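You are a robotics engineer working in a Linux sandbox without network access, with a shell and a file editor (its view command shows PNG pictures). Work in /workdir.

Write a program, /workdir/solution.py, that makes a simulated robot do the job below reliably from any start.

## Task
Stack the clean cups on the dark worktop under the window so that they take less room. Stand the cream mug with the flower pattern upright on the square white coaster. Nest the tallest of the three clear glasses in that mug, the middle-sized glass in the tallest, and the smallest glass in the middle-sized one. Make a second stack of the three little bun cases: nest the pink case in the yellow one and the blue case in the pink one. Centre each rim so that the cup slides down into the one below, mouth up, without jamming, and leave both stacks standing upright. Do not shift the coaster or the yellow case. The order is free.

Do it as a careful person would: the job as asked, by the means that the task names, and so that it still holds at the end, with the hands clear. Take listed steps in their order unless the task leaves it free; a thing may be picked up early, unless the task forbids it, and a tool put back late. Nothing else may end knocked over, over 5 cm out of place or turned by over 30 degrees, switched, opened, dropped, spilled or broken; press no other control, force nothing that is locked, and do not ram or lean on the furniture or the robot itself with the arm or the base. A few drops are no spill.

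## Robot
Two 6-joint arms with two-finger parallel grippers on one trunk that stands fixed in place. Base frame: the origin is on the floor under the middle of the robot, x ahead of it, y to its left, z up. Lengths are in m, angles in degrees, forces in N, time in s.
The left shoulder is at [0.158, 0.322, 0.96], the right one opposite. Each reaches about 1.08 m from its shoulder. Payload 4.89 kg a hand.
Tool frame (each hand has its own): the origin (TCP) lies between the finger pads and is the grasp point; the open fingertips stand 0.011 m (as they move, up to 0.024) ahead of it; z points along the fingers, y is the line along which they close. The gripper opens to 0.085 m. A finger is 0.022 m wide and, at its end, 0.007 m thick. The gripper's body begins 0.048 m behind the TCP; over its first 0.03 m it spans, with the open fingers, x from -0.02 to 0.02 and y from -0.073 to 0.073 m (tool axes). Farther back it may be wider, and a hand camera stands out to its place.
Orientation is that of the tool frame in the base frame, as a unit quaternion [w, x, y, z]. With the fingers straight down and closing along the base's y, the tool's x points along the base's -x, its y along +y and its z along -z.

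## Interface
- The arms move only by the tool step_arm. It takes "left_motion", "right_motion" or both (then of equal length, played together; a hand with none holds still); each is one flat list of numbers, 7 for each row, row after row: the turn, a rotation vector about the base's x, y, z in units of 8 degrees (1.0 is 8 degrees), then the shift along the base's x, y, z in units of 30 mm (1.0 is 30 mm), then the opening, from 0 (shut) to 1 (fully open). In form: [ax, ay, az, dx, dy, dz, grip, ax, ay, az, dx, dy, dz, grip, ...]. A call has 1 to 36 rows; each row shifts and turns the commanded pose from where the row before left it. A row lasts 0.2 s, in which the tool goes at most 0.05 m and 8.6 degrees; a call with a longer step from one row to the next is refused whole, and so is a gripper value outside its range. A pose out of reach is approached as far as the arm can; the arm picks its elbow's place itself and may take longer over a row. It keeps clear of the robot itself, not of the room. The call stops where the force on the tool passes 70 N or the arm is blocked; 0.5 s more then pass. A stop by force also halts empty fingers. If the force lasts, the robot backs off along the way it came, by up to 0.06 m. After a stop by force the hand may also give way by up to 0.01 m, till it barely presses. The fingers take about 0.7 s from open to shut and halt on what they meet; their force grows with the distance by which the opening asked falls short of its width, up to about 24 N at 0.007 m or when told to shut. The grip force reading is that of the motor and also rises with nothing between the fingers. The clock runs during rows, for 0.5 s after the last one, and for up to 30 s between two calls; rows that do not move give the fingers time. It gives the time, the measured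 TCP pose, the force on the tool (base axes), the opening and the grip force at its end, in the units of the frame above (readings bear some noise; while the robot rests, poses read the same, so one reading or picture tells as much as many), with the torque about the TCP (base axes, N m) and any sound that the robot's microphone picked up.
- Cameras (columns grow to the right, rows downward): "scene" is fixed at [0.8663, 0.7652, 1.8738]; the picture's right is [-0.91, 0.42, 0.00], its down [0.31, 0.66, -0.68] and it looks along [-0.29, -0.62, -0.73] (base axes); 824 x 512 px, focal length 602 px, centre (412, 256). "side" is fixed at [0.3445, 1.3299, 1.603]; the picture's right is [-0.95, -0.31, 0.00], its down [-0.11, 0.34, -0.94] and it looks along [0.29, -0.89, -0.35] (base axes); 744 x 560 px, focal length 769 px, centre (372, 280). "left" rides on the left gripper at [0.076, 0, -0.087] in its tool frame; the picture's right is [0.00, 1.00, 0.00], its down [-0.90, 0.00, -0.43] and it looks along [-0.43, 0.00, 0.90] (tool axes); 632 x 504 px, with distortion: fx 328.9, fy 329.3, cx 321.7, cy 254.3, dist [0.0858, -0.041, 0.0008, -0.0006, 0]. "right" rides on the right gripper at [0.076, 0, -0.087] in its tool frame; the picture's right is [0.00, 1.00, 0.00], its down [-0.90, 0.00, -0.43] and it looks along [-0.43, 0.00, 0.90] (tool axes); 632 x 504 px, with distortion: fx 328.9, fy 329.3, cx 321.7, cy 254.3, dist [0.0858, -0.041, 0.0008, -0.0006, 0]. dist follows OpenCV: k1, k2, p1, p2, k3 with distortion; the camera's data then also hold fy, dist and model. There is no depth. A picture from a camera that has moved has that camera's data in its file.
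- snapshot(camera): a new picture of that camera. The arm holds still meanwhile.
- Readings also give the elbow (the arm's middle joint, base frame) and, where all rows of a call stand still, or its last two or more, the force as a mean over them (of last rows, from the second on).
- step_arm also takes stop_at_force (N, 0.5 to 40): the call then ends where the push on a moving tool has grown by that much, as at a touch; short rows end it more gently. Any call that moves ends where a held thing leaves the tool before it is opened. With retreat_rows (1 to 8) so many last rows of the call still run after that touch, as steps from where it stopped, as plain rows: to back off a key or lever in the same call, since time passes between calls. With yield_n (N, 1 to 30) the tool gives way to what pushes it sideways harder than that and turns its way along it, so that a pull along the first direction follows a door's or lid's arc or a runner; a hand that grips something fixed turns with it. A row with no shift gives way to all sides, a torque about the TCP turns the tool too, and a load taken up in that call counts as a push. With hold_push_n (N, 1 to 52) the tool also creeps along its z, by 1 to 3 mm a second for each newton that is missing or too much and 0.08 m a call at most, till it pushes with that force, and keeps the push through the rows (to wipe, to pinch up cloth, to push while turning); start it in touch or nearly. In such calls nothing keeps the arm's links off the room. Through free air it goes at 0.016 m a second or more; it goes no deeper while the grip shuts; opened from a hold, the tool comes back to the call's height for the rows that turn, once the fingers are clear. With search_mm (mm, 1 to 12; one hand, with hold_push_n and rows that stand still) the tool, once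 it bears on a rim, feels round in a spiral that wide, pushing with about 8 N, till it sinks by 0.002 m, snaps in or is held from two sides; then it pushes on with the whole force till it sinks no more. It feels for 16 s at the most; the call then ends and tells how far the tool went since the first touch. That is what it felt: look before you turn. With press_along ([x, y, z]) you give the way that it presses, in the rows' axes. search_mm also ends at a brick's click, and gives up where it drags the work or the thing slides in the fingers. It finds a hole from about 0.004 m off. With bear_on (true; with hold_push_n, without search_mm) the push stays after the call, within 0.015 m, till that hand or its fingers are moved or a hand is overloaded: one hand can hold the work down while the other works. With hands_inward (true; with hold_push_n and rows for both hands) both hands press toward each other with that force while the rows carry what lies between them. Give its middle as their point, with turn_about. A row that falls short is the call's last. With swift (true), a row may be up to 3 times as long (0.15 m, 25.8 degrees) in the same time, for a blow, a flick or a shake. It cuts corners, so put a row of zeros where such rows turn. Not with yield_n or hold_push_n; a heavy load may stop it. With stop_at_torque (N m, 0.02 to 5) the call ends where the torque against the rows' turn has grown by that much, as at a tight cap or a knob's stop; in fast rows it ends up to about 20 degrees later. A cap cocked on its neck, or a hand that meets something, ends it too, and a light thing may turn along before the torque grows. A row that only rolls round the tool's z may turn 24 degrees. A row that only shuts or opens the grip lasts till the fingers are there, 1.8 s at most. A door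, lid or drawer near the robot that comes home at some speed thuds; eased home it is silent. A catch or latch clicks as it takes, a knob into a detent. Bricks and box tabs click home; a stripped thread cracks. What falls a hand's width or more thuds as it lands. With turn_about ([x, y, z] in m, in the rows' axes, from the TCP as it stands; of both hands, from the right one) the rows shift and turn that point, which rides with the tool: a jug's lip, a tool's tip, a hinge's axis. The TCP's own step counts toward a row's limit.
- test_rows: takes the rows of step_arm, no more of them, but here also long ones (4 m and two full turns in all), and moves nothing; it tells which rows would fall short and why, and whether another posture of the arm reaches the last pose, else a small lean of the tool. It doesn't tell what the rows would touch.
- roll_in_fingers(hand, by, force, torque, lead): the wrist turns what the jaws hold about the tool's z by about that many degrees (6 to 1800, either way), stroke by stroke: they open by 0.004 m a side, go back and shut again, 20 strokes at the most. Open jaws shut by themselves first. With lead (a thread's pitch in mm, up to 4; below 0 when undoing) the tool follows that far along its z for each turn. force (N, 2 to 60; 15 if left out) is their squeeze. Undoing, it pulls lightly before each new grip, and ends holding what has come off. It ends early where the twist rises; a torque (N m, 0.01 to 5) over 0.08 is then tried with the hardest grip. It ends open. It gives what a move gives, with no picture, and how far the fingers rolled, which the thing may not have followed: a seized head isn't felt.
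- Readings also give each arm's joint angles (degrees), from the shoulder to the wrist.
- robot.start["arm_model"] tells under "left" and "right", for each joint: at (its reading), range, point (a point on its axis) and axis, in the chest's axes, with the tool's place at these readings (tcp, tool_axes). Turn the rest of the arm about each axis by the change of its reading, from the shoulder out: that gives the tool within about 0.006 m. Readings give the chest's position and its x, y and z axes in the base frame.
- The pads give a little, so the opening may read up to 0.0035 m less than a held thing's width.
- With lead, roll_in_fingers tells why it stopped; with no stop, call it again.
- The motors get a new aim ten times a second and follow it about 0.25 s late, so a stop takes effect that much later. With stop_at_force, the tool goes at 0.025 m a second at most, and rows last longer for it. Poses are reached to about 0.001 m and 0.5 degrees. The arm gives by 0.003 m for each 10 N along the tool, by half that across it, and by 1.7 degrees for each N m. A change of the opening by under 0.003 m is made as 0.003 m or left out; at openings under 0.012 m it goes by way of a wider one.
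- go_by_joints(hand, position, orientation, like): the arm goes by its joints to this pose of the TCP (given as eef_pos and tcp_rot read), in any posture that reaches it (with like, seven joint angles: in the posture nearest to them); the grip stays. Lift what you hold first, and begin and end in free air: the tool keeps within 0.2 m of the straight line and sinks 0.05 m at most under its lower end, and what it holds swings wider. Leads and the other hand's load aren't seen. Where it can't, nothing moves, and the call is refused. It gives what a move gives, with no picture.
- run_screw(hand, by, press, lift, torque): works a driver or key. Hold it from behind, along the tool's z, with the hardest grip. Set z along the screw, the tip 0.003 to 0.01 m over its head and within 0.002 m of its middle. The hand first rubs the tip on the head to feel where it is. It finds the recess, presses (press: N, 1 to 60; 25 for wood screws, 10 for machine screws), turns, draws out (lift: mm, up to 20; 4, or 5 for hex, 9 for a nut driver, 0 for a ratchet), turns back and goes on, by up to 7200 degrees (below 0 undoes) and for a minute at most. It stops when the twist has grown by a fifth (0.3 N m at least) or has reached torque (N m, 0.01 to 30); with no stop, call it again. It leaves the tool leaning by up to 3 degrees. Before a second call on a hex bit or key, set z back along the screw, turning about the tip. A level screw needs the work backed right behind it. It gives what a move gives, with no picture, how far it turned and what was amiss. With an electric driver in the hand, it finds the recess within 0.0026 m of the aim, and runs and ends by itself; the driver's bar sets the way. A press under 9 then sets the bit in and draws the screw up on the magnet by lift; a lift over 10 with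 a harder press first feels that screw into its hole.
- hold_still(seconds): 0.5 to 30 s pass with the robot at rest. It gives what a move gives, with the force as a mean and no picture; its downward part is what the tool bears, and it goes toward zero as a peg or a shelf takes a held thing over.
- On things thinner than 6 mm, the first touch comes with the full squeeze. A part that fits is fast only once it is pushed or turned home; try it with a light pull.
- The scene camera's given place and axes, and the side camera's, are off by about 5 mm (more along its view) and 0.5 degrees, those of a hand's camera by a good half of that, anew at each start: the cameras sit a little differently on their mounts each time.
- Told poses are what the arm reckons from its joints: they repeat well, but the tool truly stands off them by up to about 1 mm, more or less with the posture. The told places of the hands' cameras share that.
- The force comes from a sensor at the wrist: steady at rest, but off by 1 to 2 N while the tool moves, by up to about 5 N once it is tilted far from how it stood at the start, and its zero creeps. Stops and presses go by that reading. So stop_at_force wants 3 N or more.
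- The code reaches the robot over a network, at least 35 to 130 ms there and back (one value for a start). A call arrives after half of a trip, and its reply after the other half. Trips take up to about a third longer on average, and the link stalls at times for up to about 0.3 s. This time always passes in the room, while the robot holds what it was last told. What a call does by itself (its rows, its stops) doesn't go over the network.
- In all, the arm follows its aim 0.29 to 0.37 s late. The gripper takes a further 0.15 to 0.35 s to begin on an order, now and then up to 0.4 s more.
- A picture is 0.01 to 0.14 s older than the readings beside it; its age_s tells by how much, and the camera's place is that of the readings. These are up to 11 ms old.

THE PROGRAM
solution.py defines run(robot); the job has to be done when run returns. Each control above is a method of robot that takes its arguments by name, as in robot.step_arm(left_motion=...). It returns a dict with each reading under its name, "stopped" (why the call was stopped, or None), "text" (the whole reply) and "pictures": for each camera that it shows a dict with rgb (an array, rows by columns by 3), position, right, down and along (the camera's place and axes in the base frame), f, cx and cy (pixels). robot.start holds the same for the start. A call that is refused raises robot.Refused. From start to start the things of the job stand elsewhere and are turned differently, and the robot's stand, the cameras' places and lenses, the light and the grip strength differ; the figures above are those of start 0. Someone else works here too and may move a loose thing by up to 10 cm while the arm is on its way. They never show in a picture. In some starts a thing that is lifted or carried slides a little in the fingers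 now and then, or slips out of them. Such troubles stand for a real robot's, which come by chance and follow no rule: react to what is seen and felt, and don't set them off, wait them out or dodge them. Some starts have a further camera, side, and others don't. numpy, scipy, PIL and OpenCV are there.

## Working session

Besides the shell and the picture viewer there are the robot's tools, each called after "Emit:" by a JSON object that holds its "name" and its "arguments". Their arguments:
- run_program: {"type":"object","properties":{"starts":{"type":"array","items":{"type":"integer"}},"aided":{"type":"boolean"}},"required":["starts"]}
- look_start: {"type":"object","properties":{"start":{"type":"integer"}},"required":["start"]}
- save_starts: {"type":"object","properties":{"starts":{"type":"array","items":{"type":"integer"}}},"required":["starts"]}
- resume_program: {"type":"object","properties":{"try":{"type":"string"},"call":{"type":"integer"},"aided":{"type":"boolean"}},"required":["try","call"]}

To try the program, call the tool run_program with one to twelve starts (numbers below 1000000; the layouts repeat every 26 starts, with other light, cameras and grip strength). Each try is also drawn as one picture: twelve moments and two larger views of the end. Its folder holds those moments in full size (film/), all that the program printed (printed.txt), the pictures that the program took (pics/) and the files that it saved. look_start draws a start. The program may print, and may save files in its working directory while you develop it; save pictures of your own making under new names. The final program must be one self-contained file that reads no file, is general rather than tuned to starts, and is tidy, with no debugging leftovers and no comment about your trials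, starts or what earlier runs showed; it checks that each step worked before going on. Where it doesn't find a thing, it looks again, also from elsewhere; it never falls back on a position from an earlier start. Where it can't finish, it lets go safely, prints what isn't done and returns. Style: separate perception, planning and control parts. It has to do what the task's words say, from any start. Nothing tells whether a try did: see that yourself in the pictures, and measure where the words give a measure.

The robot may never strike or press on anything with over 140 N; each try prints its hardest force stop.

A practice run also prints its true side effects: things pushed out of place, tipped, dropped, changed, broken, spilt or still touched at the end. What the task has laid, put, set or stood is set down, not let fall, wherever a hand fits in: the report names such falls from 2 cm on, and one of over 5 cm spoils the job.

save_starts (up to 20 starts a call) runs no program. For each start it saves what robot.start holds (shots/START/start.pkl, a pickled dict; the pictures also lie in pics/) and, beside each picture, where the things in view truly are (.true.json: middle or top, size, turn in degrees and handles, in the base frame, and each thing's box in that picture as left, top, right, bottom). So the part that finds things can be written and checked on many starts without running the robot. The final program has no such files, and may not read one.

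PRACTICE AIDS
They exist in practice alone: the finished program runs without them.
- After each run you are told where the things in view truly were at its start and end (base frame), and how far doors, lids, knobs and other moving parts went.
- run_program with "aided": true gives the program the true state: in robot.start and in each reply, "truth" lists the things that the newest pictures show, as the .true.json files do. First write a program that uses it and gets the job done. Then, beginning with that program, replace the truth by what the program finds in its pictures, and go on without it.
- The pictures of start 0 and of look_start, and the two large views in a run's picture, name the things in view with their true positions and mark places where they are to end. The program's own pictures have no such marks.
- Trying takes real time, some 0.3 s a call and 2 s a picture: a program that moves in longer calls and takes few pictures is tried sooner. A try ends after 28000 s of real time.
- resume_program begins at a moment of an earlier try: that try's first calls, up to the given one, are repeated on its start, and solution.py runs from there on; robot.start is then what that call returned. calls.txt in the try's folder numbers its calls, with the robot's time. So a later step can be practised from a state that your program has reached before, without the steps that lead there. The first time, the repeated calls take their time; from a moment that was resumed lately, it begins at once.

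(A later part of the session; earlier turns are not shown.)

Emit:
{"name": "run_program", "arguments": {"starts": [78,79,80,81,82,83,84,85,86,87,88,89]}}

```text
start 78: the program ran to its end; ended at 221 s after 147 calls; force stops 0; side effects: none; picture: runs/027_start78/film.png
truly, at the start (base frame, m): flowered mug middle [0.825, 0.261, 0.959], turned 147.0 degrees; coaster middle [0.889, 0.029, 0.912], turned 11.0 degrees; tumbler middle [0.768, 0.068, 0.96], turned -144.0 degrees; sill mug top [0.841, 0.251, 0.916], turned 147.0 degrees; juice glass middle [0.809, -0.103, 0.95], turned -117.0 degrees; tumbler top [0.768, 0.068, 0.919], turned -144.0 degrees; sherry glass middle [0.793, -0.225, 0.945], turned 53.0 degrees; juice glass top [0.809, -0.103, 0.919], turned -117.0 degrees; bun case middle [0.926, -0.324, 0.926], turned -143.0 degrees; bun case top [0.79, -0.37, 0.914], turned 60.0 degrees; bun case middle [0.916, -0.164, 0.926], turned -143.0 degrees; bun case top [0.926, -0.324, 0.914], turned -143.0 degrees; microwave start button middle [0.774, -0.482, 1.341], slid to -0.0 (shut 0.0, open 0.002); microwave stop button middle [0.818, -0.482, 1.341], slid to -0.0 (shut 0.0, open 0.002); microwave time dial middle [0.796, -0.473, 1.437], turned to 0.0 degrees (shut 0.0, open 330.0); bun case middle [0.79, -0.37, 0.926], turned 60.0 degrees
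truly, at the end (base frame, m): flowered mug middle [0.875, 0.044, 0.964], turned 134.0 degrees; coaster middle [0.889, 0.029, 0.912], turned 11.0 degrees; tumbler middle [0.889, 0.031, 0.971], turned -142.0 degrees; juice glass middle [0.89, 0.029, 0.97], turned -106.0 degrees; tumbler top [0.889, 0.031, 0.93], turned -142.0 degrees; sherry glass middle [0.89, 0.029, 0.975], turned 74.0 degrees; juice glass top [0.89, 0.029, 0.939], turned -106.0 degrees; bun case middle [0.789, -0.37, 0.938], turned -152.0 degrees; bun case top [0.789, -0.37, 0.914], turned 61.0 degrees; bun case middle [0.789, -0.37, 0.951], turned -157.0 degrees; bun case top [0.788, -0.37, 0.927], turned -152.0 degrees; microwave start button middle [0.774, -0.482, 1.341], slid to -0.0 (shut 0.0, open 0.002); microwave stop button middle [0.818, -0.482, 1.341], slid to -0.0 (shut 0.0, open 0.002); bun case middle [0.789, -0.37, 0.926], turned 61.0 degrees; microwave time dial middle [0.796, -0.473, 1.437], turned to 0.0 degrees (shut 0.0, open 330.0)
truly, parts that move: microwave start button slides from 0 (shut) to 2 (open) mm: -0 at the start, -0 to -0 on the way, -0 at the end; microwave stop button slides from 0 (shut) to 2 (open) mm: -0 at the start, -0 to -0 on the way, -0 at the end; microwave time dial turns from 0 (shut) to 330 (open) degrees: 0 at the start, 0 to 0 on the way, 0 at the end; washing machine soap drawer slides from 0 (shut) to 200 (open) mm: 0 at the start, 0 to 0 on the way, 0 at the end; washing machine program dial turns from 0 (shut) to 315 (open) degrees: -0 at the start, -0 to -0 on the way, -0 at the end

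start 79: the program ran to its end; ended at 238 s after 149 calls; force stops 0; side effects: none; picture: runs/027_start79/film.png
truly, at the start (base frame, m): flowered mug middle [0.864, 0.244, 0.959], turned 139.0 degrees; coaster middle [0.951, 0.075, 0.912], turned -85.0 degrees; tumbler middle [0.79, 0.07, 0.96], turned -62.0 degrees; sill mug top [0.878, 0.232, 0.916], turned 139.0 degrees; juice glass middle [0.904, -0.046, 0.95], turned 84.0 degrees; tumbler top [0.79, 0.07, 0.919], turned -62.0 degrees; sherry glass middle [0.806, -0.221, 0.945], turned -162.0 degrees; juice glass top [0.904, -0.046, 0.919], turned 84.0 degrees; bun case middle [0.925, -0.313, 0.926], turned -39.0 degrees; bun case top [0.692, -0.282, 0.914], turned 138.0 degrees; bun case middle [0.755, -0.128, 0.926], turned -73.0 degrees; bun case top [0.925, -0.313, 0.914], turned -39.0 degrees; microwave start button middle [0.724, -0.482, 1.341], slid to -0.0 (shut 0.0, open 0.002); microwave stop button middle [0.768, -0.482, 1.341], slid to -0.0 (shut 0.0, open 0.002); bun case middle [0.692, -0.282, 0.926], turned 138.0 degrees
truly, at the end (base frame, m): flowered mug middle [0.938, 0.089, 0.964], turned 131.0 degrees; coaster middle [0.951, 0.075, 0.912], turned -85.0 degrees; tumbler middle [0.952, 0.076, 0.971], turned -57.0 degrees; sill mug top [0.95, 0.075, 0.921], turned 131.0 degrees; juice glass middle [0.95, 0.074, 0.97], turned 99.0 degrees; tumbler top [0.952, 0.076, 0.93], turned -57.0 degrees; sherry glass middle [0.95, 0.074, 0.975], turned -133.0 degrees; juice glass top [0.95, 0.074, 0.939], turned 99.0 degrees; bun case middle [0.69, -0.283, 0.938], turned -40.0 degrees; bun case top [0.69, -0.283, 0.914], turned 137.0 degrees; bun case middle [0.69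, -0.282, 0.951], turned -91.0 degrees; bun case top [0.69, -0.283, 0.927], turned -40.0 degrees; microwave start button middle [0.724, -0.482, 1.341], slid to -0.0 (shut 0.0, open 0.002); microwave stop button middle [0.768, -0.482, 1.341], slid to -0.0 (shut 0.0, open 0.002); bun case middle [0.69, -0.283, 0.926], turned 137.0 degrees; washing machine start button middle [0.609, -0.318, 0.762], slid to -0.0 (shut 0.0, open 0.002)
truly, parts that move: microwave start button slides from 0 (shut) to 2 (open) mm: -0 at the start, -0 to -0 on the way, -0 at the end; microwave stop button slides from 0 (shut) to 2 (open) mm: -0 at the start, -0 to -0 on the way, -0 at the end; washing machine soap drawer slides from 0 (shut) to 200 (open) mm: 0 at the start, 0 to 0 on the way, 0 at the end; washing machine start button slides from 0 (shut) to 2 (open) mm: -0 at the start, -0 to -0 on the way, -0 at the end; washing machine program dial turns from 0 (shut) to 315 (open) degrees: -0 at the start, -0 to -0 on the way, -0 at the end

start 80: the program ran to its end; ended at 297 s after 185 calls; force stops 0; side effects: none; picture: runs/027_start80/film.png
truly, at the start (base frame, m): flowered mug middle [0.87, 0.235, 0.959], turned 76.0 degrees; coaster middle [0.706, -0.143, 0.912], turned 20.0 degrees; tumbler middle [0.745, 0.09, 0.96], turned 56.0 degrees; sill mug top [0.865, 0.217, 0.916], turned 76.0 degrees; juice glass middle [0.723, 0.202, 0.95], turned 105.0 degrees; sherry glass middle [0.864, -0.158, 0.945], turned 159.0 degrees; juice glass top [0.723, 0.202, 0.919], turned 105.0 degrees; bun case middle [0.924, -0.349, 0.926], turned 147.0 degrees; bun case top [0.76, -0.277, 0.914], turned -155.0 degrees; bun case middle [0.706, -0.012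, 0.926], turned -174.0 degrees; bun case top [0.924, -0.349, 0.914], turned 147.0 degrees
truly, at the end (base frame, m): flowered mug middle [0.717, -0.128, 0.964], turned 52.0 degrees; coaster middle [0.706, -0.143, 0.912], turned 20.0 degrees; tumbler middle [0.706, -0.144, 0.971], turned 34.0 degrees; sill mug top [0.705, -0.143, 0.921], turned 52.0 degrees; juice glass middle [0.705, -0.143, 0.97], turned 81.0 degrees; tumbler top [0.706, -0.144, 0.93], turned 34.0 degrees; sherry glass middle [0.705, -0.143, 0.975], turned -176.0 degrees; juice glass top [0.705, -0.143, 0.939], turned 81.0 degrees; bun case middle [0.759, -0.278, 0.938], turned 152.0 degrees; bun case top [0.759, -0.278, 0.914], turned -155.0 degrees; bun case middle [0.759, -0.278, 0.95], turned 163.0 degrees; bun case top [0.76, -0.278, 0.926], turned 152.0 degrees; microwave start button middle [0.724, -0.482, 1.341], slid to -0.0 (shut 0.0, open 0.002); microwave stop button middle [0.768, -0.482, 1.341], slid to -0.0 (shut 0.0, open 0.002); microwave time dial middle [0.746, -0.473, 1.437], turned to 0.0 degrees (shut 0.0, open 330.0); bun case middle [0.759, -0.278, 0.926], turned -155.0 degrees
truly, parts that move: washing machine soap drawer slides from 0 (shut) to 200 (open) mm: 0 at the start, 0 to 0 on the way, 0 at the end; microwave start button slides from 0 (shut) to 2 (open) mm: -0 at the start, -0 to -0 on the way, -0 at the end; microwave stop button slides from 0 (shut) to 2 (open) mm: -0 at the start, -0 to -0 on the way, -0 at the end; microwave time dial turns from 0 (shut) to 330 (open) degrees: 0 at the start, 0 to 0 on the way, 0 at the end; washing machine program dial turns from 0 (shut) to 315 (open) degrees: -0 at the start, -0 to -0 on the way, -0 at the end; washing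 machine power button slides from 0 (shut) to 2 (open) mm: -0 at the start, -0 to -0 on the way, -0 at the end; toaster lever slides from 0 (shut) to 74 (open) mm: -0 at the start, -0 to -0 on the way, -0 at the end; washing machine start button slides from 0 (shut) to 2 (open) mm: -0 at the start, -0 to -0 on the way, -0 at the end
Trying again: the tall glass is not where it was.

start 81: the program ran to its end; ended at 410 s after 248 calls; force stops 0; side effects: none; picture: runs/027_start81/film.png
truly, at the start (base frame, m): flowered mug middle [1.04, 0.123, 0.959], turned -84.0 degrees; coaster middle [0.919, -0.039, 0.912], turned -1.0 degrees; tumbler middle [0.805, 0.225, 0.96], turned -162.0 degrees; sill mug top [1.038, 0.142, 0.916], turned -84.0 degrees; juice glass middle [0.812, -0.019, 0.95], turned 2.0 degrees; tumbler top [0.805, 0.225, 0.919], turned -162.0 degrees; sherry glass middle [0.79, -0.144, 0.945], turned -118.0 degrees; juice glass top [0.812, -0.019, 0.919], turned 2.0 degrees; bun case middle [0.892, -0.34, 0.926], turned -143.0 degrees; bun case top [0.749, -0.332, 0.914], turned -82.0 degrees; bun case middle [0.927, -0.164, 0.926], turned -19.0 degrees; bun case top [0.892, -0.34, 0.914], turned -143.0 degrees
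truly, at the end (base frame, m): flowered mug middle [0.923, -0.057, 0.964], turned -75.0 degrees; coaster middle [0.919, -0.039, 0.912], turned -1.0 degrees; tumbler middle [0.919, -0.038, 0.971], turned -160.0 degrees; sill mug top [0.918, -0.039, 0.921], turned -75.0 degrees; juice glass middle [0.919, -0.039, 0.97], turned 15.0 degrees; tumbler top [0.919, -0.038, 0.93], turned -160.0 degrees; sherry glass middle [0.919, -0.039, 0.975], turned -114.0 degrees; juice glass top [0.919, -0.039, 0.939], turned 15.0 degrees; bun case middle [0.747, -0.333, 0.939], turned -147.0 degrees; bun case top [0.747, -0.333, 0.914], turned -84.0 degrees; bun case middle [0.747, -0.333, 0.954], turned -34.0 degrees; bun case top [0.747, -0.334, 0.928], turned -147.0 degrees; microwave start button middle [0.774, -0.482, 1.341], slid to -0.0 (shut 0.0, open 0.002); bun case middle [0.747, -0.333, 0.926], turned -84.0 degrees; microwave stop button middle [0.818, -0.482, 1.341], slid to -0.0 (shut 0.0, open 0.002); microwave time dial middle [0.796, -0.473, 1.437], turned to 0.0 degrees (shut 0.0, open 330.0)
truly, parts that move: washing machine soap drawer slides from 0 (shut) to 200 (open) mm: 0 at the start, 0 to 0 on the way, 0 at the end; washing machine program dial turns from 0 (shut) to 315 (open) degrees: -0 at the start, -0 to -0 on the way, -0 at the end; microwave start button slides from 0 (shut) to 2 (open) mm: -0 at the start, -0 to -0 on the way, -0 at the end; microwave stop button slides from 0 (shut) to 2 (open) mm: -0 at the start, -0 to -0 on the way, -0 at the end; microwave time dial turns from 0 (shut) to 330 (open) degrees: 0 at the start, 0 to 0 on the way, 0 at the end
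Trying again: the middle glass is not where it was.
Trying again: stopped in row 7 (left hand): the held thing left the tool.
Trying again: stopped in row 4 (left hand): the held thing left the tool.

start 82: the program ran to its end; ended at 219 s after 147 calls; force stops 0; side effects: none; picture: runs/027_start82/film.png
truly, at the start (base frame, m): flowered mug middle [1.006, 0.166, 0.959], turned 80.0 degrees; coaster middle [0.819, 0.076, 0.912], turned -135.0 degrees; tumbler middle [0.864, 0.217, 0.96], turned -154.0 degrees; sill mug top [1.003, 0.148, 0.916], turned 80.0 degrees; juice glass middle [0.875, -0.09, 0.95], turned -113.0 degrees; tumbler top [0.864, 0.217, 0.919], turned -154.0 degrees; sherry glass middle [0.76, -0.249, 0.945], turned 24.0 degrees; juice glass top [0.875, -0.09, 0.919], turned -113.0 degrees; bun case middle [0.944, -0.245, 0.926], turned 120.0 degrees; bun case top [0.84, -0.347, 0.914], turned 158.0 degrees; bun case middle [1.027, -0.36, 0.926], turned -120.0 degrees; bun case top [0.944, -0.245, 0.914], turned 120.0 degrees; microwave start button middle [0.824, -0.482, 1.341], slid to -0.0 (shut 0.0, open 0.002); microwave stop button middle [0.868, -0.482, 1.341], slid to -0.0 (shut 0.0, open 0.002)
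truly, at the end (base frame, m): flowered mug middle [0.812, 0.094, 0.964], turned 108.0 degrees; coaster middle [0.819, 0.076, 0.912], turned -135.0 degrees; tumbler middle [0.82, 0.076, 0.971], turned -129.0 degrees; sill mug top [0.818, 0.076, 0.921], turned 108.0 degrees; juice glass middle [0.82, 0.076, 0.97], turned -70.0 degrees; tumbler top [0.82, 0.076, 0.93], turned -129.0 degrees; sherry glass middle [0.82, 0.076, 0.975], turned 84.0 degrees; juice glass top [0.82, 0.076, 0.939], turned -70.0 degrees; bun case middle [0.839, -0.349, 0.938], turned 118.0 degrees; bun case top [0.839, -0.348, 0.914], turned 157.0 degrees; bun case middle [0.839, -0.349, 0.95], turned -115.0 degrees; bun case top [0.839, -0.348, 0.926], turned 118.0 degrees; microwave start button middle [0.824, -0.482, 1.341], slid to -0.0 (shut 0.0, open 0.002); microwave stop button middle [0.868, -0.482, 1.341], slid to -0.0 (shut 0.0, open 0.002); bun case middle [0.839, -0.348, 0.926], turned 157.0 degrees; microwave time dial middle [0.846, -0.473, 1.437], turned to 0.0 degrees (shut 0.0, open 330.0)
truly, parts that move: microwave start button slides from 0 (shut) to 2 (open) mm: -0 at the start, -0 to -0 on the way, -0 at the end; microwave stop button slides from 0 (shut) to 2 (open) mm: -0 at the start, -0 to -0 on the way, -0 at the end; washing machine soap drawer slides from 0 (shut) to 200 (open) mm: 0 at the start, 0 to 0 on the way, 0 at the end; washing machine program dial turns from 0 (shut) to 315 (open) degrees: -0 at the start, -0 to -0 on the way, -0 at the end; microwave time dial turns from 0 (shut) to 330 (open) degrees: 0 at the start, 0 to 0 on the way, 0 at the end; toaster lever slides from 0 (shut) to 74 (open) mm: -0 at the start, -0 to -0 on the way, -0 at the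 end

start 83: the program ran to its end; ended at 307 s after 188 calls; force stops 0; side effects: none; picture: runs/027_start83/film.png
truly, at the start (base frame, m): flowered mug middle [0.924, 0.22, 0.959], turned 160.0 degrees; coaster middle [0.891, -0.093, 0.912], turned 132.0 degrees; tumbler middle [0.737, 0.132, 0.96], turned 137.0 degrees; sill mug top [0.941, 0.214, 0.916], turned 160.0 degrees; juice glass middle [0.73, 0.014, 0.95], turned 157.0 degrees; tumbler top [0.737, 0.132, 0.919], turned 137.0 degrees; sherry glass middle [0.766, -0.146, 0.945], turned 165.0 degrees; juice glass top [0.73, 0.014, 0.919], turned 157.0 degrees; bun case middle [0.966, -0.307, 0.926], turned 165.0 degrees; bun case top [0.737, -0.364, 0.914], turned 47.0 degrees; bun case middle [0.855, -0.273, 0.926], turned 103.0 degrees; bun case top [0.966, -0.307, 0.914], turned 165.0 degrees
truly, at the end (base frame, m): flowered mug middle [0.874, -0.08, 0.964], turned 141.0 degrees; coaster middle [0.891, -0.093, 0.912], turned 132.0 degrees; tumbler middle [0.891, -0.094, 0.971], turned 118.0 degrees; sill mug top [0.889, -0.092, 0.921], turned 141.0 degrees; juice glass middle [0.89, -0.093, 0.97], turned 147.0 degrees; tumbler top [0.891, -0.094, 0.93], turned 118.0 degrees; sherry glass middle [0.89, -0.093, 0.975], turned 147.0 degrees; juice glass top [0.89, -0.094, 0.939], turned 147.0 degrees; bun case middle [0.736, -0.364, 0.939], turned 161.0 degrees; bun case top [0.736, -0.364, 0.914], turned 48.0 degrees; bun case middle [0.736, -0.364, 0.954], turned 93.0 degrees; bun case top [0.736, -0.364, 0.928], turned 161.0 degrees; microwave start button middle [0.774, -0.482, 1.341], slid to -0.0 (shut 0.0, open 0.002); bun case middle [0.736, -0.364, 0.926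], turned 48.0 degrees; microwave stop button middle [0.818, -0.482, 1.341], slid to -0.0 (shut 0.0, open 0.002)
truly, parts that move: washing machine soap drawer slides from 0 (shut) to 200 (open) mm: 0 at the start, 0 to 0 on the way, 0 at the end; washing machine program dial turns from 0 (shut) to 315 (open) degrees: -0 at the start, -0 to -0 on the way, -0 at the end; microwave start button slides from 0 (shut) to 2 (open) mm: -0 at the start, -0 to -0 on the way, -0 at the end; microwave stop button slides from 0 (shut) to 2 (open) mm: -0 at the start, -0 to -0 on the way, -0 at the end; washing machine start button slides from 0 (shut) to 2 (open) mm: -0 at the start, -0 to -0 on the way, -0 at the end; washing machine power button slides from 0 (shut) to 2 (open) mm: -0 at the start, -0 to -0 on the way, -0 at the end
Trying again: stopped in row 5 (left hand): the held thing left the tool.

start 84: the program ran to its end; ended at 231 s after 147 calls; force stops 0; side effects: none; picture: runs/027_start84/film.png
truly, at the start (base frame, m): flowered mug middle [1.037, 0.325, 0.959], turned -105.0 degrees; coaster middle [0.973, -0.069, 0.912], turned 172.0 degrees; tumbler middle [0.78, 0.181, 0.96], turned 36.0 degrees; sill mug top [1.042, 0.343, 0.916], turned -105.0 degrees; juice glass middle [0.82, 0.08, 0.95], turned 50.0 degrees; tumbler top [0.78, 0.181, 0.919], turned 36.0 degrees; sherry glass middle [0.894, -0.16, 0.945], turned 91.0 degrees; juice glass top [0.82, 0.08, 0.919], turned 50.0 degrees; bun case middle [0.982, -0.211, 0.926], turned -155.0 degrees; bun case top [0.914, -0.375, 0.914], turned -75.0 degrees; bun case middle [1.056, -0.333, 0.926], turned 98.0 degrees; bun case top [0.982, -0.211, 0.914], turned -155.0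 degrees
truly, at the end (base frame, m): flowered mug middle [0.97, -0.086, 0.964], turned -97.0 degrees; coaster middle [0.973, -0.07, 0.912], turned 172.0 degrees; tumbler middle [0.973, -0.067, 0.971], turned 56.0 degrees; sill mug top [0.972, -0.068, 0.921], turned -97.0 degrees; juice glass middle [0.972, -0.065, 0.97], turned 81.0 degrees; tumbler top [0.973, -0.066, 0.93], turned 56.0 degrees; sherry glass middle [0.972, -0.065, 0.975], turned 133.0 degrees; juice glass top [0.972, -0.065, 0.939], turned 81.0 degrees; bun case middle [0.913, -0.377, 0.938], turned -160.0 degrees; bun case top [0.913, -0.376, 0.914], turned -78.0 degrees; bun case middle [0.912, -0.377, 0.951], turned 96.0 degrees; bun case top [0.913, -0.376, 0.926], turned -160.0 degrees; microwave start button middle [0.824, -0.482, 1.341], slid to -0.0 (shut 0.0, open 0.002); microwave stop button middle [0.868, -0.482, 1.341], slid to -0.0 (shut 0.0, open 0.002); microwave time dial middle [0.846, -0.473, 1.437], turned to 0.0 degrees (shut 0.0, open 330.0)
truly, parts that move: washing machine soap drawer slides from 0 (shut) to 200 (open) mm: 0 at the start, 0 to 0 on the way, 0 at the end; washing machine program dial turns from 0 (shut) to 315 (open) degrees: -0 at the start, -0 to -0 on the way, -0 at the end; microwave start button slides from 0 (shut) to 2 (open) mm: -0 at the start, -0 to -0 on the way, -0 at the end; microwave stop button slides from 0 (shut) to 2 (open) mm: -0 at the start, -0 to -0 on the way, -0 at the end; microwave time dial turns from 0 (shut) to 330 (open) degrees: 0 at the start, 0 to 0 on the way, 0 at the end; toaster cancel button slides from 0 (shut) to 2 (open) mm: -0 at the start, -0 to -0 on the way, -0 at the end

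start 85: the program ran to its end; ended at 304 s after 166 calls; force stops 0; side effects: none; picture: runs/027_start85/film.png
truly, at the start (base frame, m): flowered mug middle [0.817, 0.104, 0.959], turned 146.0 degrees; coaster middle [1.036, 0.145, 0.912], turned 10.0 degrees; tumbler middle [0.737, 0.274, 0.96], turned 133.0 degrees; sill mug top [0.832, 0.094, 0.916], turned 146.0 degrees; juice glass middle [0.873, -0.012, 0.95], turned -14.0 degrees; tumbler top [0.737, 0.274, 0.919], turned 133.0 degrees; sherry glass middle [0.791, -0.112, 0.945], turned 17.0 degrees; juice glass top [0.873, -0.012, 0.919], turned -14.0 degrees; bun case middle [0.889, -0.357, 0.926], turned -178.0 degrees; bun case top [0.783, -0.369, 0.914], turned -44.0 degrees; bun case middle [0.807, -0.248, 0.926], turned -170.0 degrees; bun case top [0.889, -0.357, 0.914], turned -178.0 degrees
truly, at the end (base frame, m): flowered mug middle [1.019, 0.155, 0.964], turned 149.0 degrees; coaster middle [1.036, 0.144, 0.912], turned 10.0 degrees; tumbler middle [1.037, 0.146, 0.971], turned 120.0 degrees; sill mug top [1.035, 0.145, 0.921], turned 149.0 degrees; juice glass middle [1.037, 0.144, 0.97], turned -9.0 degrees; tumbler top [1.037, 0.146, 0.93], turned 120.0 degrees; sherry glass middle [1.037, 0.144, 0.975], turned 42.0 degrees; juice glass top [1.037, 0.144, 0.939], turned -9.0 degrees; bun case middle [0.781, -0.37, 0.938], turned 178.0 degrees; bun case top [0.781, -0.37, 0.914], turned -45.0 degrees; bun case middle [0.782, -0.37, 0.951], turned 175.0 degrees; bun case top [0.781, -0.37, 0.927], turned 178.0 degrees; microwave start button middle [0.774, -0.482, 1.341], slid to -0.0 (shut 0.0, open 0.002); microwave stop button middle [0.818, -0.482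, 1.341], slid to -0.0 (shut 0.0, open 0.002); bun case middle [0.781, -0.37, 0.926], turned -45.0 degrees; microwave time dial middle [0.796, -0.473, 1.437], turned to 0.0 degrees (shut 0.0, open 330.0)
truly, parts that move: washing machine soap drawer slides from 0 (shut) to 200 (open) mm: 0 at the start, 0 to 0 on the way, 0 at the end; washing machine program dial turns from 0 (shut) to 315 (open) degrees: -0 at the start, -0 to -0 on the way, -0 at the end; microwave start button slides from 0 (shut) to 2 (open) mm: -0 at the start, -0 to -0 on the way, -0 at the end; microwave stop button slides from 0 (shut) to 2 (open) mm: -0 at the start, -0 to -0 on the way, -0 at the end; microwave time dial turns from 0 (shut) to 330 (open) degrees: 0 at the start, 0 to 0 on the way, 0 at the end

start 86: the program ran to its end; ended at 234 s after 147 calls; force stops 0; side effects: none; picture: runs/027_start86/film.png
truly, at the start (base frame, m): flowered mug middle [0.92, 0.382, 0.959], turned 26.0 degrees; coaster middle [0.932, 0.121, 0.912], turned 101.0 degrees; tumbler middle [0.731, 0.107, 0.96], turned -57.0 degrees; sill mug top [0.903, 0.374, 0.916], turned 26.0 degrees; juice glass middle [0.785, -0.206, 0.95], turned -176.0 degrees; tumbler top [0.731, 0.107, 0.919], turned -57.0 degrees; sherry glass middle [0.847, -0.112, 0.945], turned -96.0 degrees; juice glass top [0.785, -0.206, 0.919], turned -176.0 degrees; bun case middle [0.873, -0.228, 0.926], turned 90.0 degrees; bun case top [0.902, -0.324, 0.914], turned 81.0 degrees; bun case middle [0.92, -0.14, 0.926], turned 180.0 degrees; bun case top [0.873, -0.228, 0.914], turned 90.0 degrees
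truly, at the end (base frame, m): flowered mug middle [0.949, 0.126, 0.964], turned 10.0 degrees; coaster middle [0.932, 0.121, 0.912], turned 101.0 degrees; tumbler middle [0.93, 0.123, 0.971], turned -50.0 degrees; sill mug top [0.93, 0.123, 0.921], turned 10.0 degrees; juice glass middle [0.928, 0.121, 0.97], turned -154.0 degrees; tumbler top [0.93, 0.123, 0.93], turned -50.0 degrees; sherry glass middle [0.928, 0.121, 0.975], turned -77.0 degrees; juice glass top [0.928, 0.121, 0.939], turned -154.0 degrees; bun case middle [0.901, -0.324, 0.938], turned 82.0 degrees; bun case top [0.901, -0.325, 0.914], turned 82.0 degrees; bun case middle [0.902, -0.324, 0.951], turned 168.0 degrees; bun case top [0.901, -0.325, 0.927], turned 82.0 degrees; microwave start button middle [0.774, -0.482, 1.341], slid to -0.0 (shut 0.0, open 0.002); microwave stop button middle [0.818, -0.482, 1.341], slid to -0.0 (shut 0.0, open 0.002); microwave time dial middle [0.796, -0.473, 1.437], turned to 0.0 degrees (shut 0.0, open 330.0)
truly, parts that move: washing machine soap drawer slides from 0 (shut) to 200 (open) mm: 0 at the start, 0 to 0 on the way, 0 at the end; washing machine program dial turns from 0 (shut) to 315 (open) degrees: -0 at the start, -0 to -0 on the way, -0 at the end; microwave start button slides from 0 (shut) to 2 (open) mm: -0 at the start, -0 to -0 on the way, -0 at the end; microwave stop button slides from 0 (shut) to 2 (open) mm: -0 at the start, -0 to -0 on the way, -0 at the end; microwave time dial turns from 0 (shut) to 330 (open) degrees: 0 at the start, 0 to 0 on the way, 0 at the end

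start 87: the program ran to its end; ended at 278 s after 184 calls; force stops 0; side effects: none; picture: runs/027_start87/film.png
truly, at the start (base frame, m): flowered mug middle [0.932, 0.312, 0.959], turned 121.0 degrees; coaster middle [0.842, 0.001, 0.912], turned 111.0 degrees; tumbler middle [0.764, 0.137, 0.96], turned 139.0 degrees; sill mug top [0.942, 0.296, 0.916], turned 121.0 degrees; juice glass middle [0.718, 0.012, 0.95], turned 159.0 degrees; tumbler top [0.764, 0.137, 0.919], turned 139.0 degrees; sherry glass middle [0.775, -0.14, 0.945], turned -172.0 degrees; juice glass top [0.718, 0.012, 0.919], turned 159.0 degrees; bun case middle [0.947, -0.333, 0.926], turned -65.0 degrees; bun case top [0.795, -0.376, 0.914], turned 170.0 degrees; bun case middle [0.681, -0.186, 0.926], turned 157.0 degrees; bun case top [0.947, -0.333, 0.914], turned -65.0 degrees; microwave start button middle [0.724, -0.482, 1.341], slid to -0.0 (shut 0.0, open 0.002); microwave stop button middle [0.768, -0.482, 1.341], slid to -0.0 (shut 0.0, open 0.002); microwave time dial middle [0.746, -0.473, 1.437], turned to 0.0 degrees (shut 0.0, open 330.0); bun case middle [0.795, -0.376, 0.926], turned 170.0 degrees
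truly, at the end (base frame, m): flowered mug middle [0.834, 0.019, 0.964], turned 116.0 degrees; coaster middle [0.842, 0.001, 0.912], turned 111.0 degrees; tumbler middle [0.844, 0.001, 0.971], turned 146.0 degrees; juice glass middle [0.842, 0.0, 0.97], turned 176.0 degrees; sherry glass middle [0.842, 0.0, 0.975], turned -158.0 degrees; bun case middle [0.794, -0.377, 0.938], turned -63.0 degrees; bun case top [0.794, -0.377, 0.914], turned 169.0 degrees; bun case middle [0.793, -0.377, 0.952], turned 145.0 degrees; bun case top [0.794, -0.377, 0.926], turned -63.0 degrees; microwave start button middle [0.724, -0.482, 1.341], slid to -0.0 (shut 0.0, open 0.002); microwave stop button middle [0.768, -0.482, 1.341], slid to -0.0 (shut 0.0, open 0.002); microwave time dial middle [0.746, -0.473, 1.437], turned to 0.0 degrees (shut 0.0, open 330.0); bun case middle [0.794, -0.377, 0.926], turned 169.0 degrees; washing machine start button middle [0.609, -0.318, 0.762], slid to -0.0 (shut 0.0, open 0.002)
truly, parts that move: microwave start button slides from 0 (shut) to 2 (open) mm: -0 at the start, -0 to -0 on the way, -0 at the end; microwave stop button slides from 0 (shut) to 2 (open) mm: -0 at the start, -0 to -0 on the way, -0 at the end; microwave time dial turns from 0 (shut) to 330 (open) degrees: 0 at the start, 0 to 0 on the way, 0 at the end; washing machine soap drawer slides from 0 (shut) to 200 (open) mm: 0 at the start, 0 to 0 on the way, 0 at the end; washing machine program dial turns from 0 (shut) to 315 (open) degrees: -0 at the start, -0 to -0 on the way, -0 at the end; toaster cancel button slides from 0 (shut) to 2 (open) mm: -0 at the start, -0 to -0 on the way, -0 at the end; washing machine power button slides from 0 (shut) to 2 (open) mm: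 -0 at the start, -0 to -0 on the way, -0 at the end; washing machine start button slides from 0 (shut) to 2 (open) mm: -0 at the start, -0 to -0 on the way, -0 at the end
Trying again: stopped in row 4 (left hand): the held thing left the tool.

start 88: the program ran to its end; ended at 231 s after 143 calls; force stops 0; side effects: none; picture: runs/027_start88/film.png
truly, at the start (base frame, m): flowered mug middle [0.873, 0.201, 0.959], turned -163.0 degrees; coaster middle [0.86, -0.078, 0.912], turned -72.0 degrees; tumbler middle [0.69, 0.095, 0.96], turned 159.0 degrees; sill mug top [0.891, 0.207, 0.916], turned -163.0 degrees; juice glass middle [0.721, -0.003, 0.95], turned -41.0 degrees; tumbler top [0.69, 0.095, 0.919], turned 159.0 degrees; sherry glass middle [0.694, -0.123, 0.945], turned -78.0 degrees; juice glass top [0.721, -0.003, 0.919], turned -41.0 degrees; bun case middle [0.722, -0.342, 0.926], turned 84.0 degrees; bun case top [0.824, -0.383, 0.914], turned 45.0 degrees; bun case middle [0.89, -0.252, 0.926], turned 77.0 degrees; bun case top [0.722, -0.342, 0.914], turned 84.0 degrees
truly, at the end (base frame, m): flowered mug middle [0.84, -0.077, 0.964], turned 179.0 degrees; coaster middle [0.86, -0.078, 0.912], turned -72.0 degrees; tumbler middle [0.86, -0.077, 0.971], turned 149.0 degrees; sill mug top [0.859, -0.077, 0.921], turned 179.0 degrees; juice glass middle [0.86, -0.077, 0.97], turned -44.0 degrees; tumbler top [0.86, -0.077, 0.93], turned 149.0 degrees; sherry glass middle [0.86, -0.077, 0.975], turned -70.0 degrees; juice glass top [0.86, -0.077, 0.939], turned -44.0 degrees; bun case middle [0.822, -0.383, 0.938], turned 81.0 degrees; bun case top [0.822, -0.383, 0.914], turned 44.0 degrees; bun case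 middle [0.822, -0.383, 0.95], turned 71.0 degrees; bun case top [0.822, -0.383, 0.926], turned 81.0 degrees; microwave start button middle [0.724, -0.482, 1.341], slid to -0.0 (shut 0.0, open 0.002); microwave stop button middle [0.768, -0.482, 1.341], slid to -0.0 (shut 0.0, open 0.002); microwave time dial middle [0.746, -0.473, 1.437], turned to 0.0 degrees (shut 0.0, open 330.0); bun case middle [0.822, -0.383, 0.926], turned 44.0 degrees
truly, parts that move: washing machine soap drawer slides from 0 (shut) to 200 (open) mm: 0 at the start, 0 to 0 on the way, 0 at the end; microwave start button slides from 0 (shut) to 2 (open) mm: -0 at the start, -0 to -0 on the way, -0 at the end; microwave stop button slides from 0 (shut) to 2 (open) mm: -0 at the start, -0 to -0 on the way, -0 at the end; microwave time dial turns from 0 (shut) to 330 (open) degrees: 0 at the start, 0 to 0 on the way, 0 at the end; washing machine program dial turns from 0 (shut) to 315 (open) degrees: -0 at the start, -0 to -0 on the way, -0 at the end; toaster cancel button slides from 0 (shut) to 2 (open) mm: -0 at the start, -0 to -0 on the way, -0 at the end

start 89: the program ran to its end; ended at 320 s after 188 calls; force stops 0; side effects: none; picture: runs/027_start89/film.png
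truly, at the start (base frame, m): flowered mug middle [1.01, 0.317, 0.959], turned 31.0 degrees; coaster middle [0.944, -0.026, 0.912], turned 79.0 degrees; tumbler middle [0.771, 0.05, 0.96], turned 83.0 degrees; sill mug top [0.994, 0.307, 0.916], turned 31.0 degrees; juice glass middle [0.788, -0.057, 0.95], turned -167.0 degrees; tumbler top [0.771, 0.05, 0.919], turned 83.0 degrees; sherry glass middle [0.882, -0.19, 0.945], turned -51.0 degrees; juice glass top [0.788, -0.057, 0.919], turned -167.0 degrees; bun case middle [0.993, -0.381, 0.926], turned -155.0 degrees; bun case top [0.854, -0.373, 0.914], turned -77.0 degrees; bun case middle [0.979, -0.137, 0.926], turned 101.0 degrees; bun case top [0.993, -0.381, 0.914], turned -155.0 degrees
truly, at the end (base frame, m): flowered mug middle [0.961, -0.022, 0.964], turned 12.0 degrees; coaster middle [0.944, -0.026, 0.912], turned 79.0 degrees; tumbler middle [0.943, -0.026, 0.971], turned 83.0 degrees; sill mug top [0.943, -0.026, 0.921], turned 12.0 degrees; juice glass middle [0.944, -0.025, 0.97], turned -163.0 degrees; tumbler top [0.943, -0.026, 0.93], turned 83.0 degrees; sherry glass middle [0.944, -0.025, 0.975], turned -35.0 degrees; juice glass top [0.944, -0.025, 0.939], turned -163.0 degrees; bun case middle [0.852, -0.373, 0.938], turned -153.0 degrees; bun case top [0.853, -0.373, 0.914], turned -73.0 degrees; bun case middle [0.853, -0.373, 0.951], turned 76.0 degrees; bun case top [0.852, -0.373, 0.926], turned -153.0 degrees; microwave start button middle [0.824, -0.482, 1.341], slid to -0.0 (shut 0.0, open 0.002); microwave stop button middle [0.868, -0.482, 1.341], slid to -0.0 (shut 0.0, open 0.002); microwave time dial middle [0.846, -0.473, 1.437], turned to 0.0 degrees (shut 0.0,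 open 330.0); bun case middle [0.853, -0.373, 0.926], turned -73.0 degrees
truly, parts that move: washing machine soap drawer slides from 0 (shut) to 200 (open) mm: 0 at the start, 0 to 0 on the way, 0 at the end; washing machine program dial turns from 0 (shut) to 315 (open) degrees: -0 at the start, -0 to -0 on the way, -0 at the end; microwave start button slides from 0 (shut) to 2 (open) mm: -0 at the start, -0 to -0 on the way, -0 at the end; microwave stop button slides from 0 (shut) to 2 (open) mm: -0 at the start, -0 to -0 on the way, -0 at the end; microwave time dial turns from 0 (shut) to 330 (open) degrees: 0 at the start, 0 to 0 on the way, 0 at the end; washing machine power button slides from 0 (shut) to 2 (open) mm: -0 at the start, -0 to -0 on the way, -0 at the end
Trying again: the blue case is not where it was.
```

```bash
cd /workdir; cmp solution.py runs/027_start89/solution.py && cmp solution.py dev/final_b.py && echo "solution.py = the file that was run"; grep -c "" runs/027_start*/printed.txt; grep -l "Not done" runs/027_start*/printed.txt; python - <<'EOF'
import cv2,numpy as np,glob
ims=[]
for s in (81,83,87):
    f=sorted(glob.glob(f'/workdir/runs/027_start{s}/film/*')); print(s,[x.split('/')[-1] for x in f][-4:])
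    im=cv2.imread(f'/workdir/runs/027_start{s}/film.png'); ims.append(im[600:])
cv2.imwrite('/workdir/dev/end_027.png',np.vstack(ims))
EOF
```

```text
solution.py = the file that was run
runs/027_start78/printed.txt:0
runs/027_start79/printed.txt:0
runs/027_start80/printed.txt:1
runs/027_start81/printed.txt:3
runs/027_start82/printed.txt:0
runs/027_start83/printed.txt:1
runs/027_start84/printed.txt:0
runs/027_start85/printed.txt:0
runs/027_start86/printed.txt:0
runs/027_start87/printed.txt:1
runs/027_start88/printed.txt:0
runs/027_start89/printed.txt:1
81 ['08_238s.png', '09_289s.png', '10_361s.png', '11_410s.png']
83 ['08_186s.png', '09_220s.png', '10_261s.png', '11_307s.png']
87 ['08_177s.png', '09_198s.png', '10_234s.png', '11_278s.png']
```

View /workdir/dev/end_027.png

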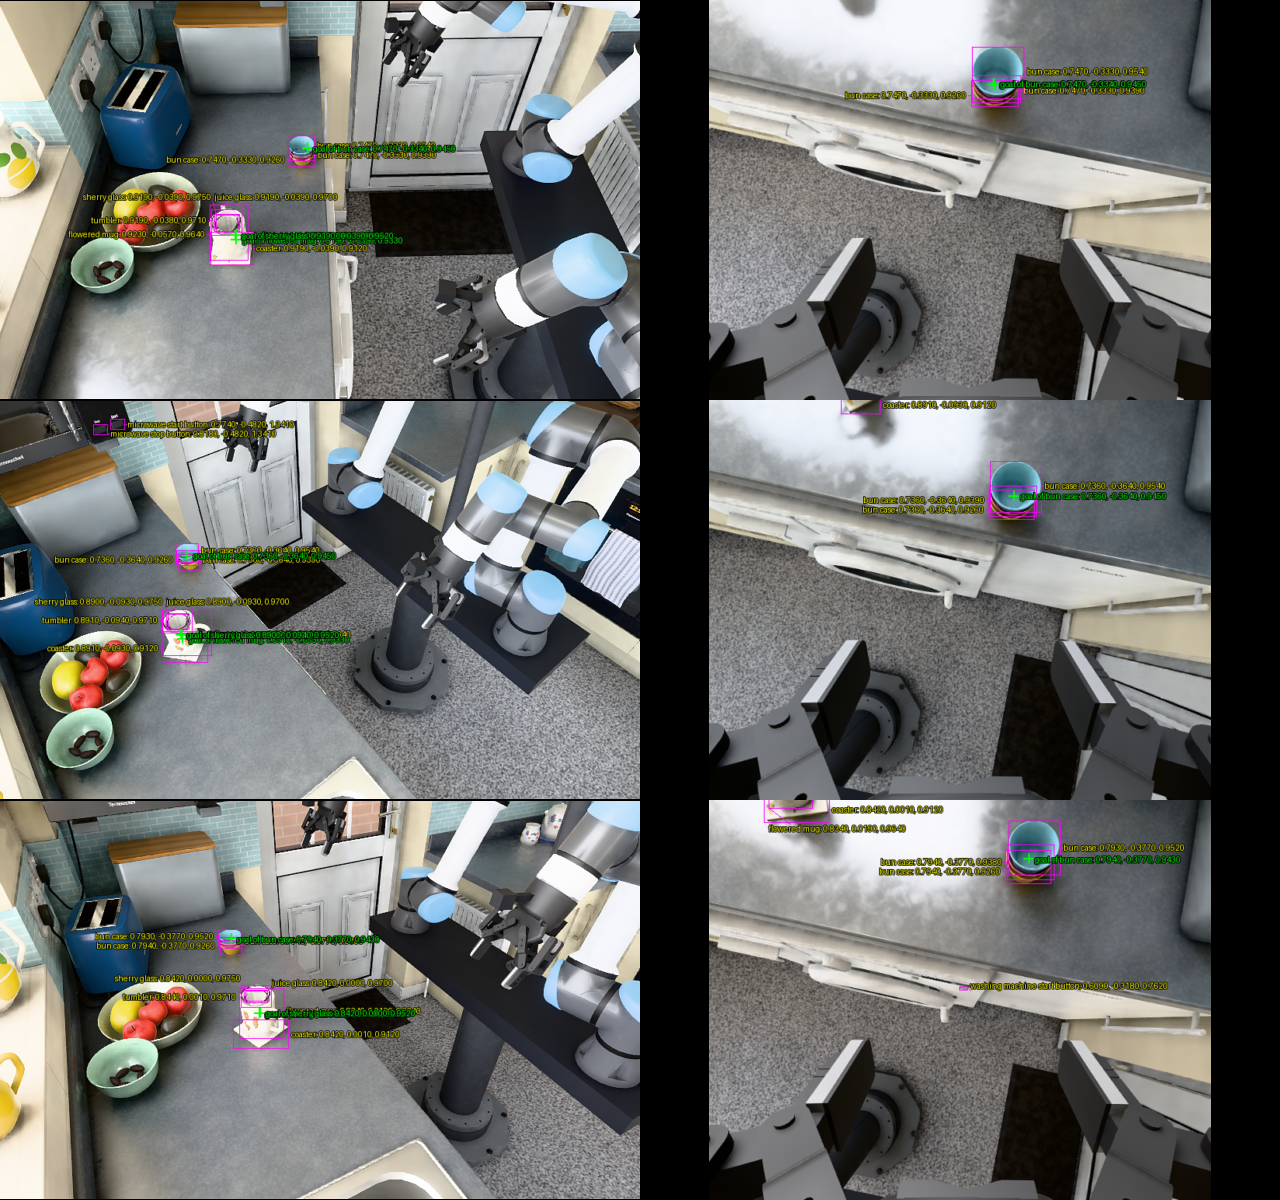

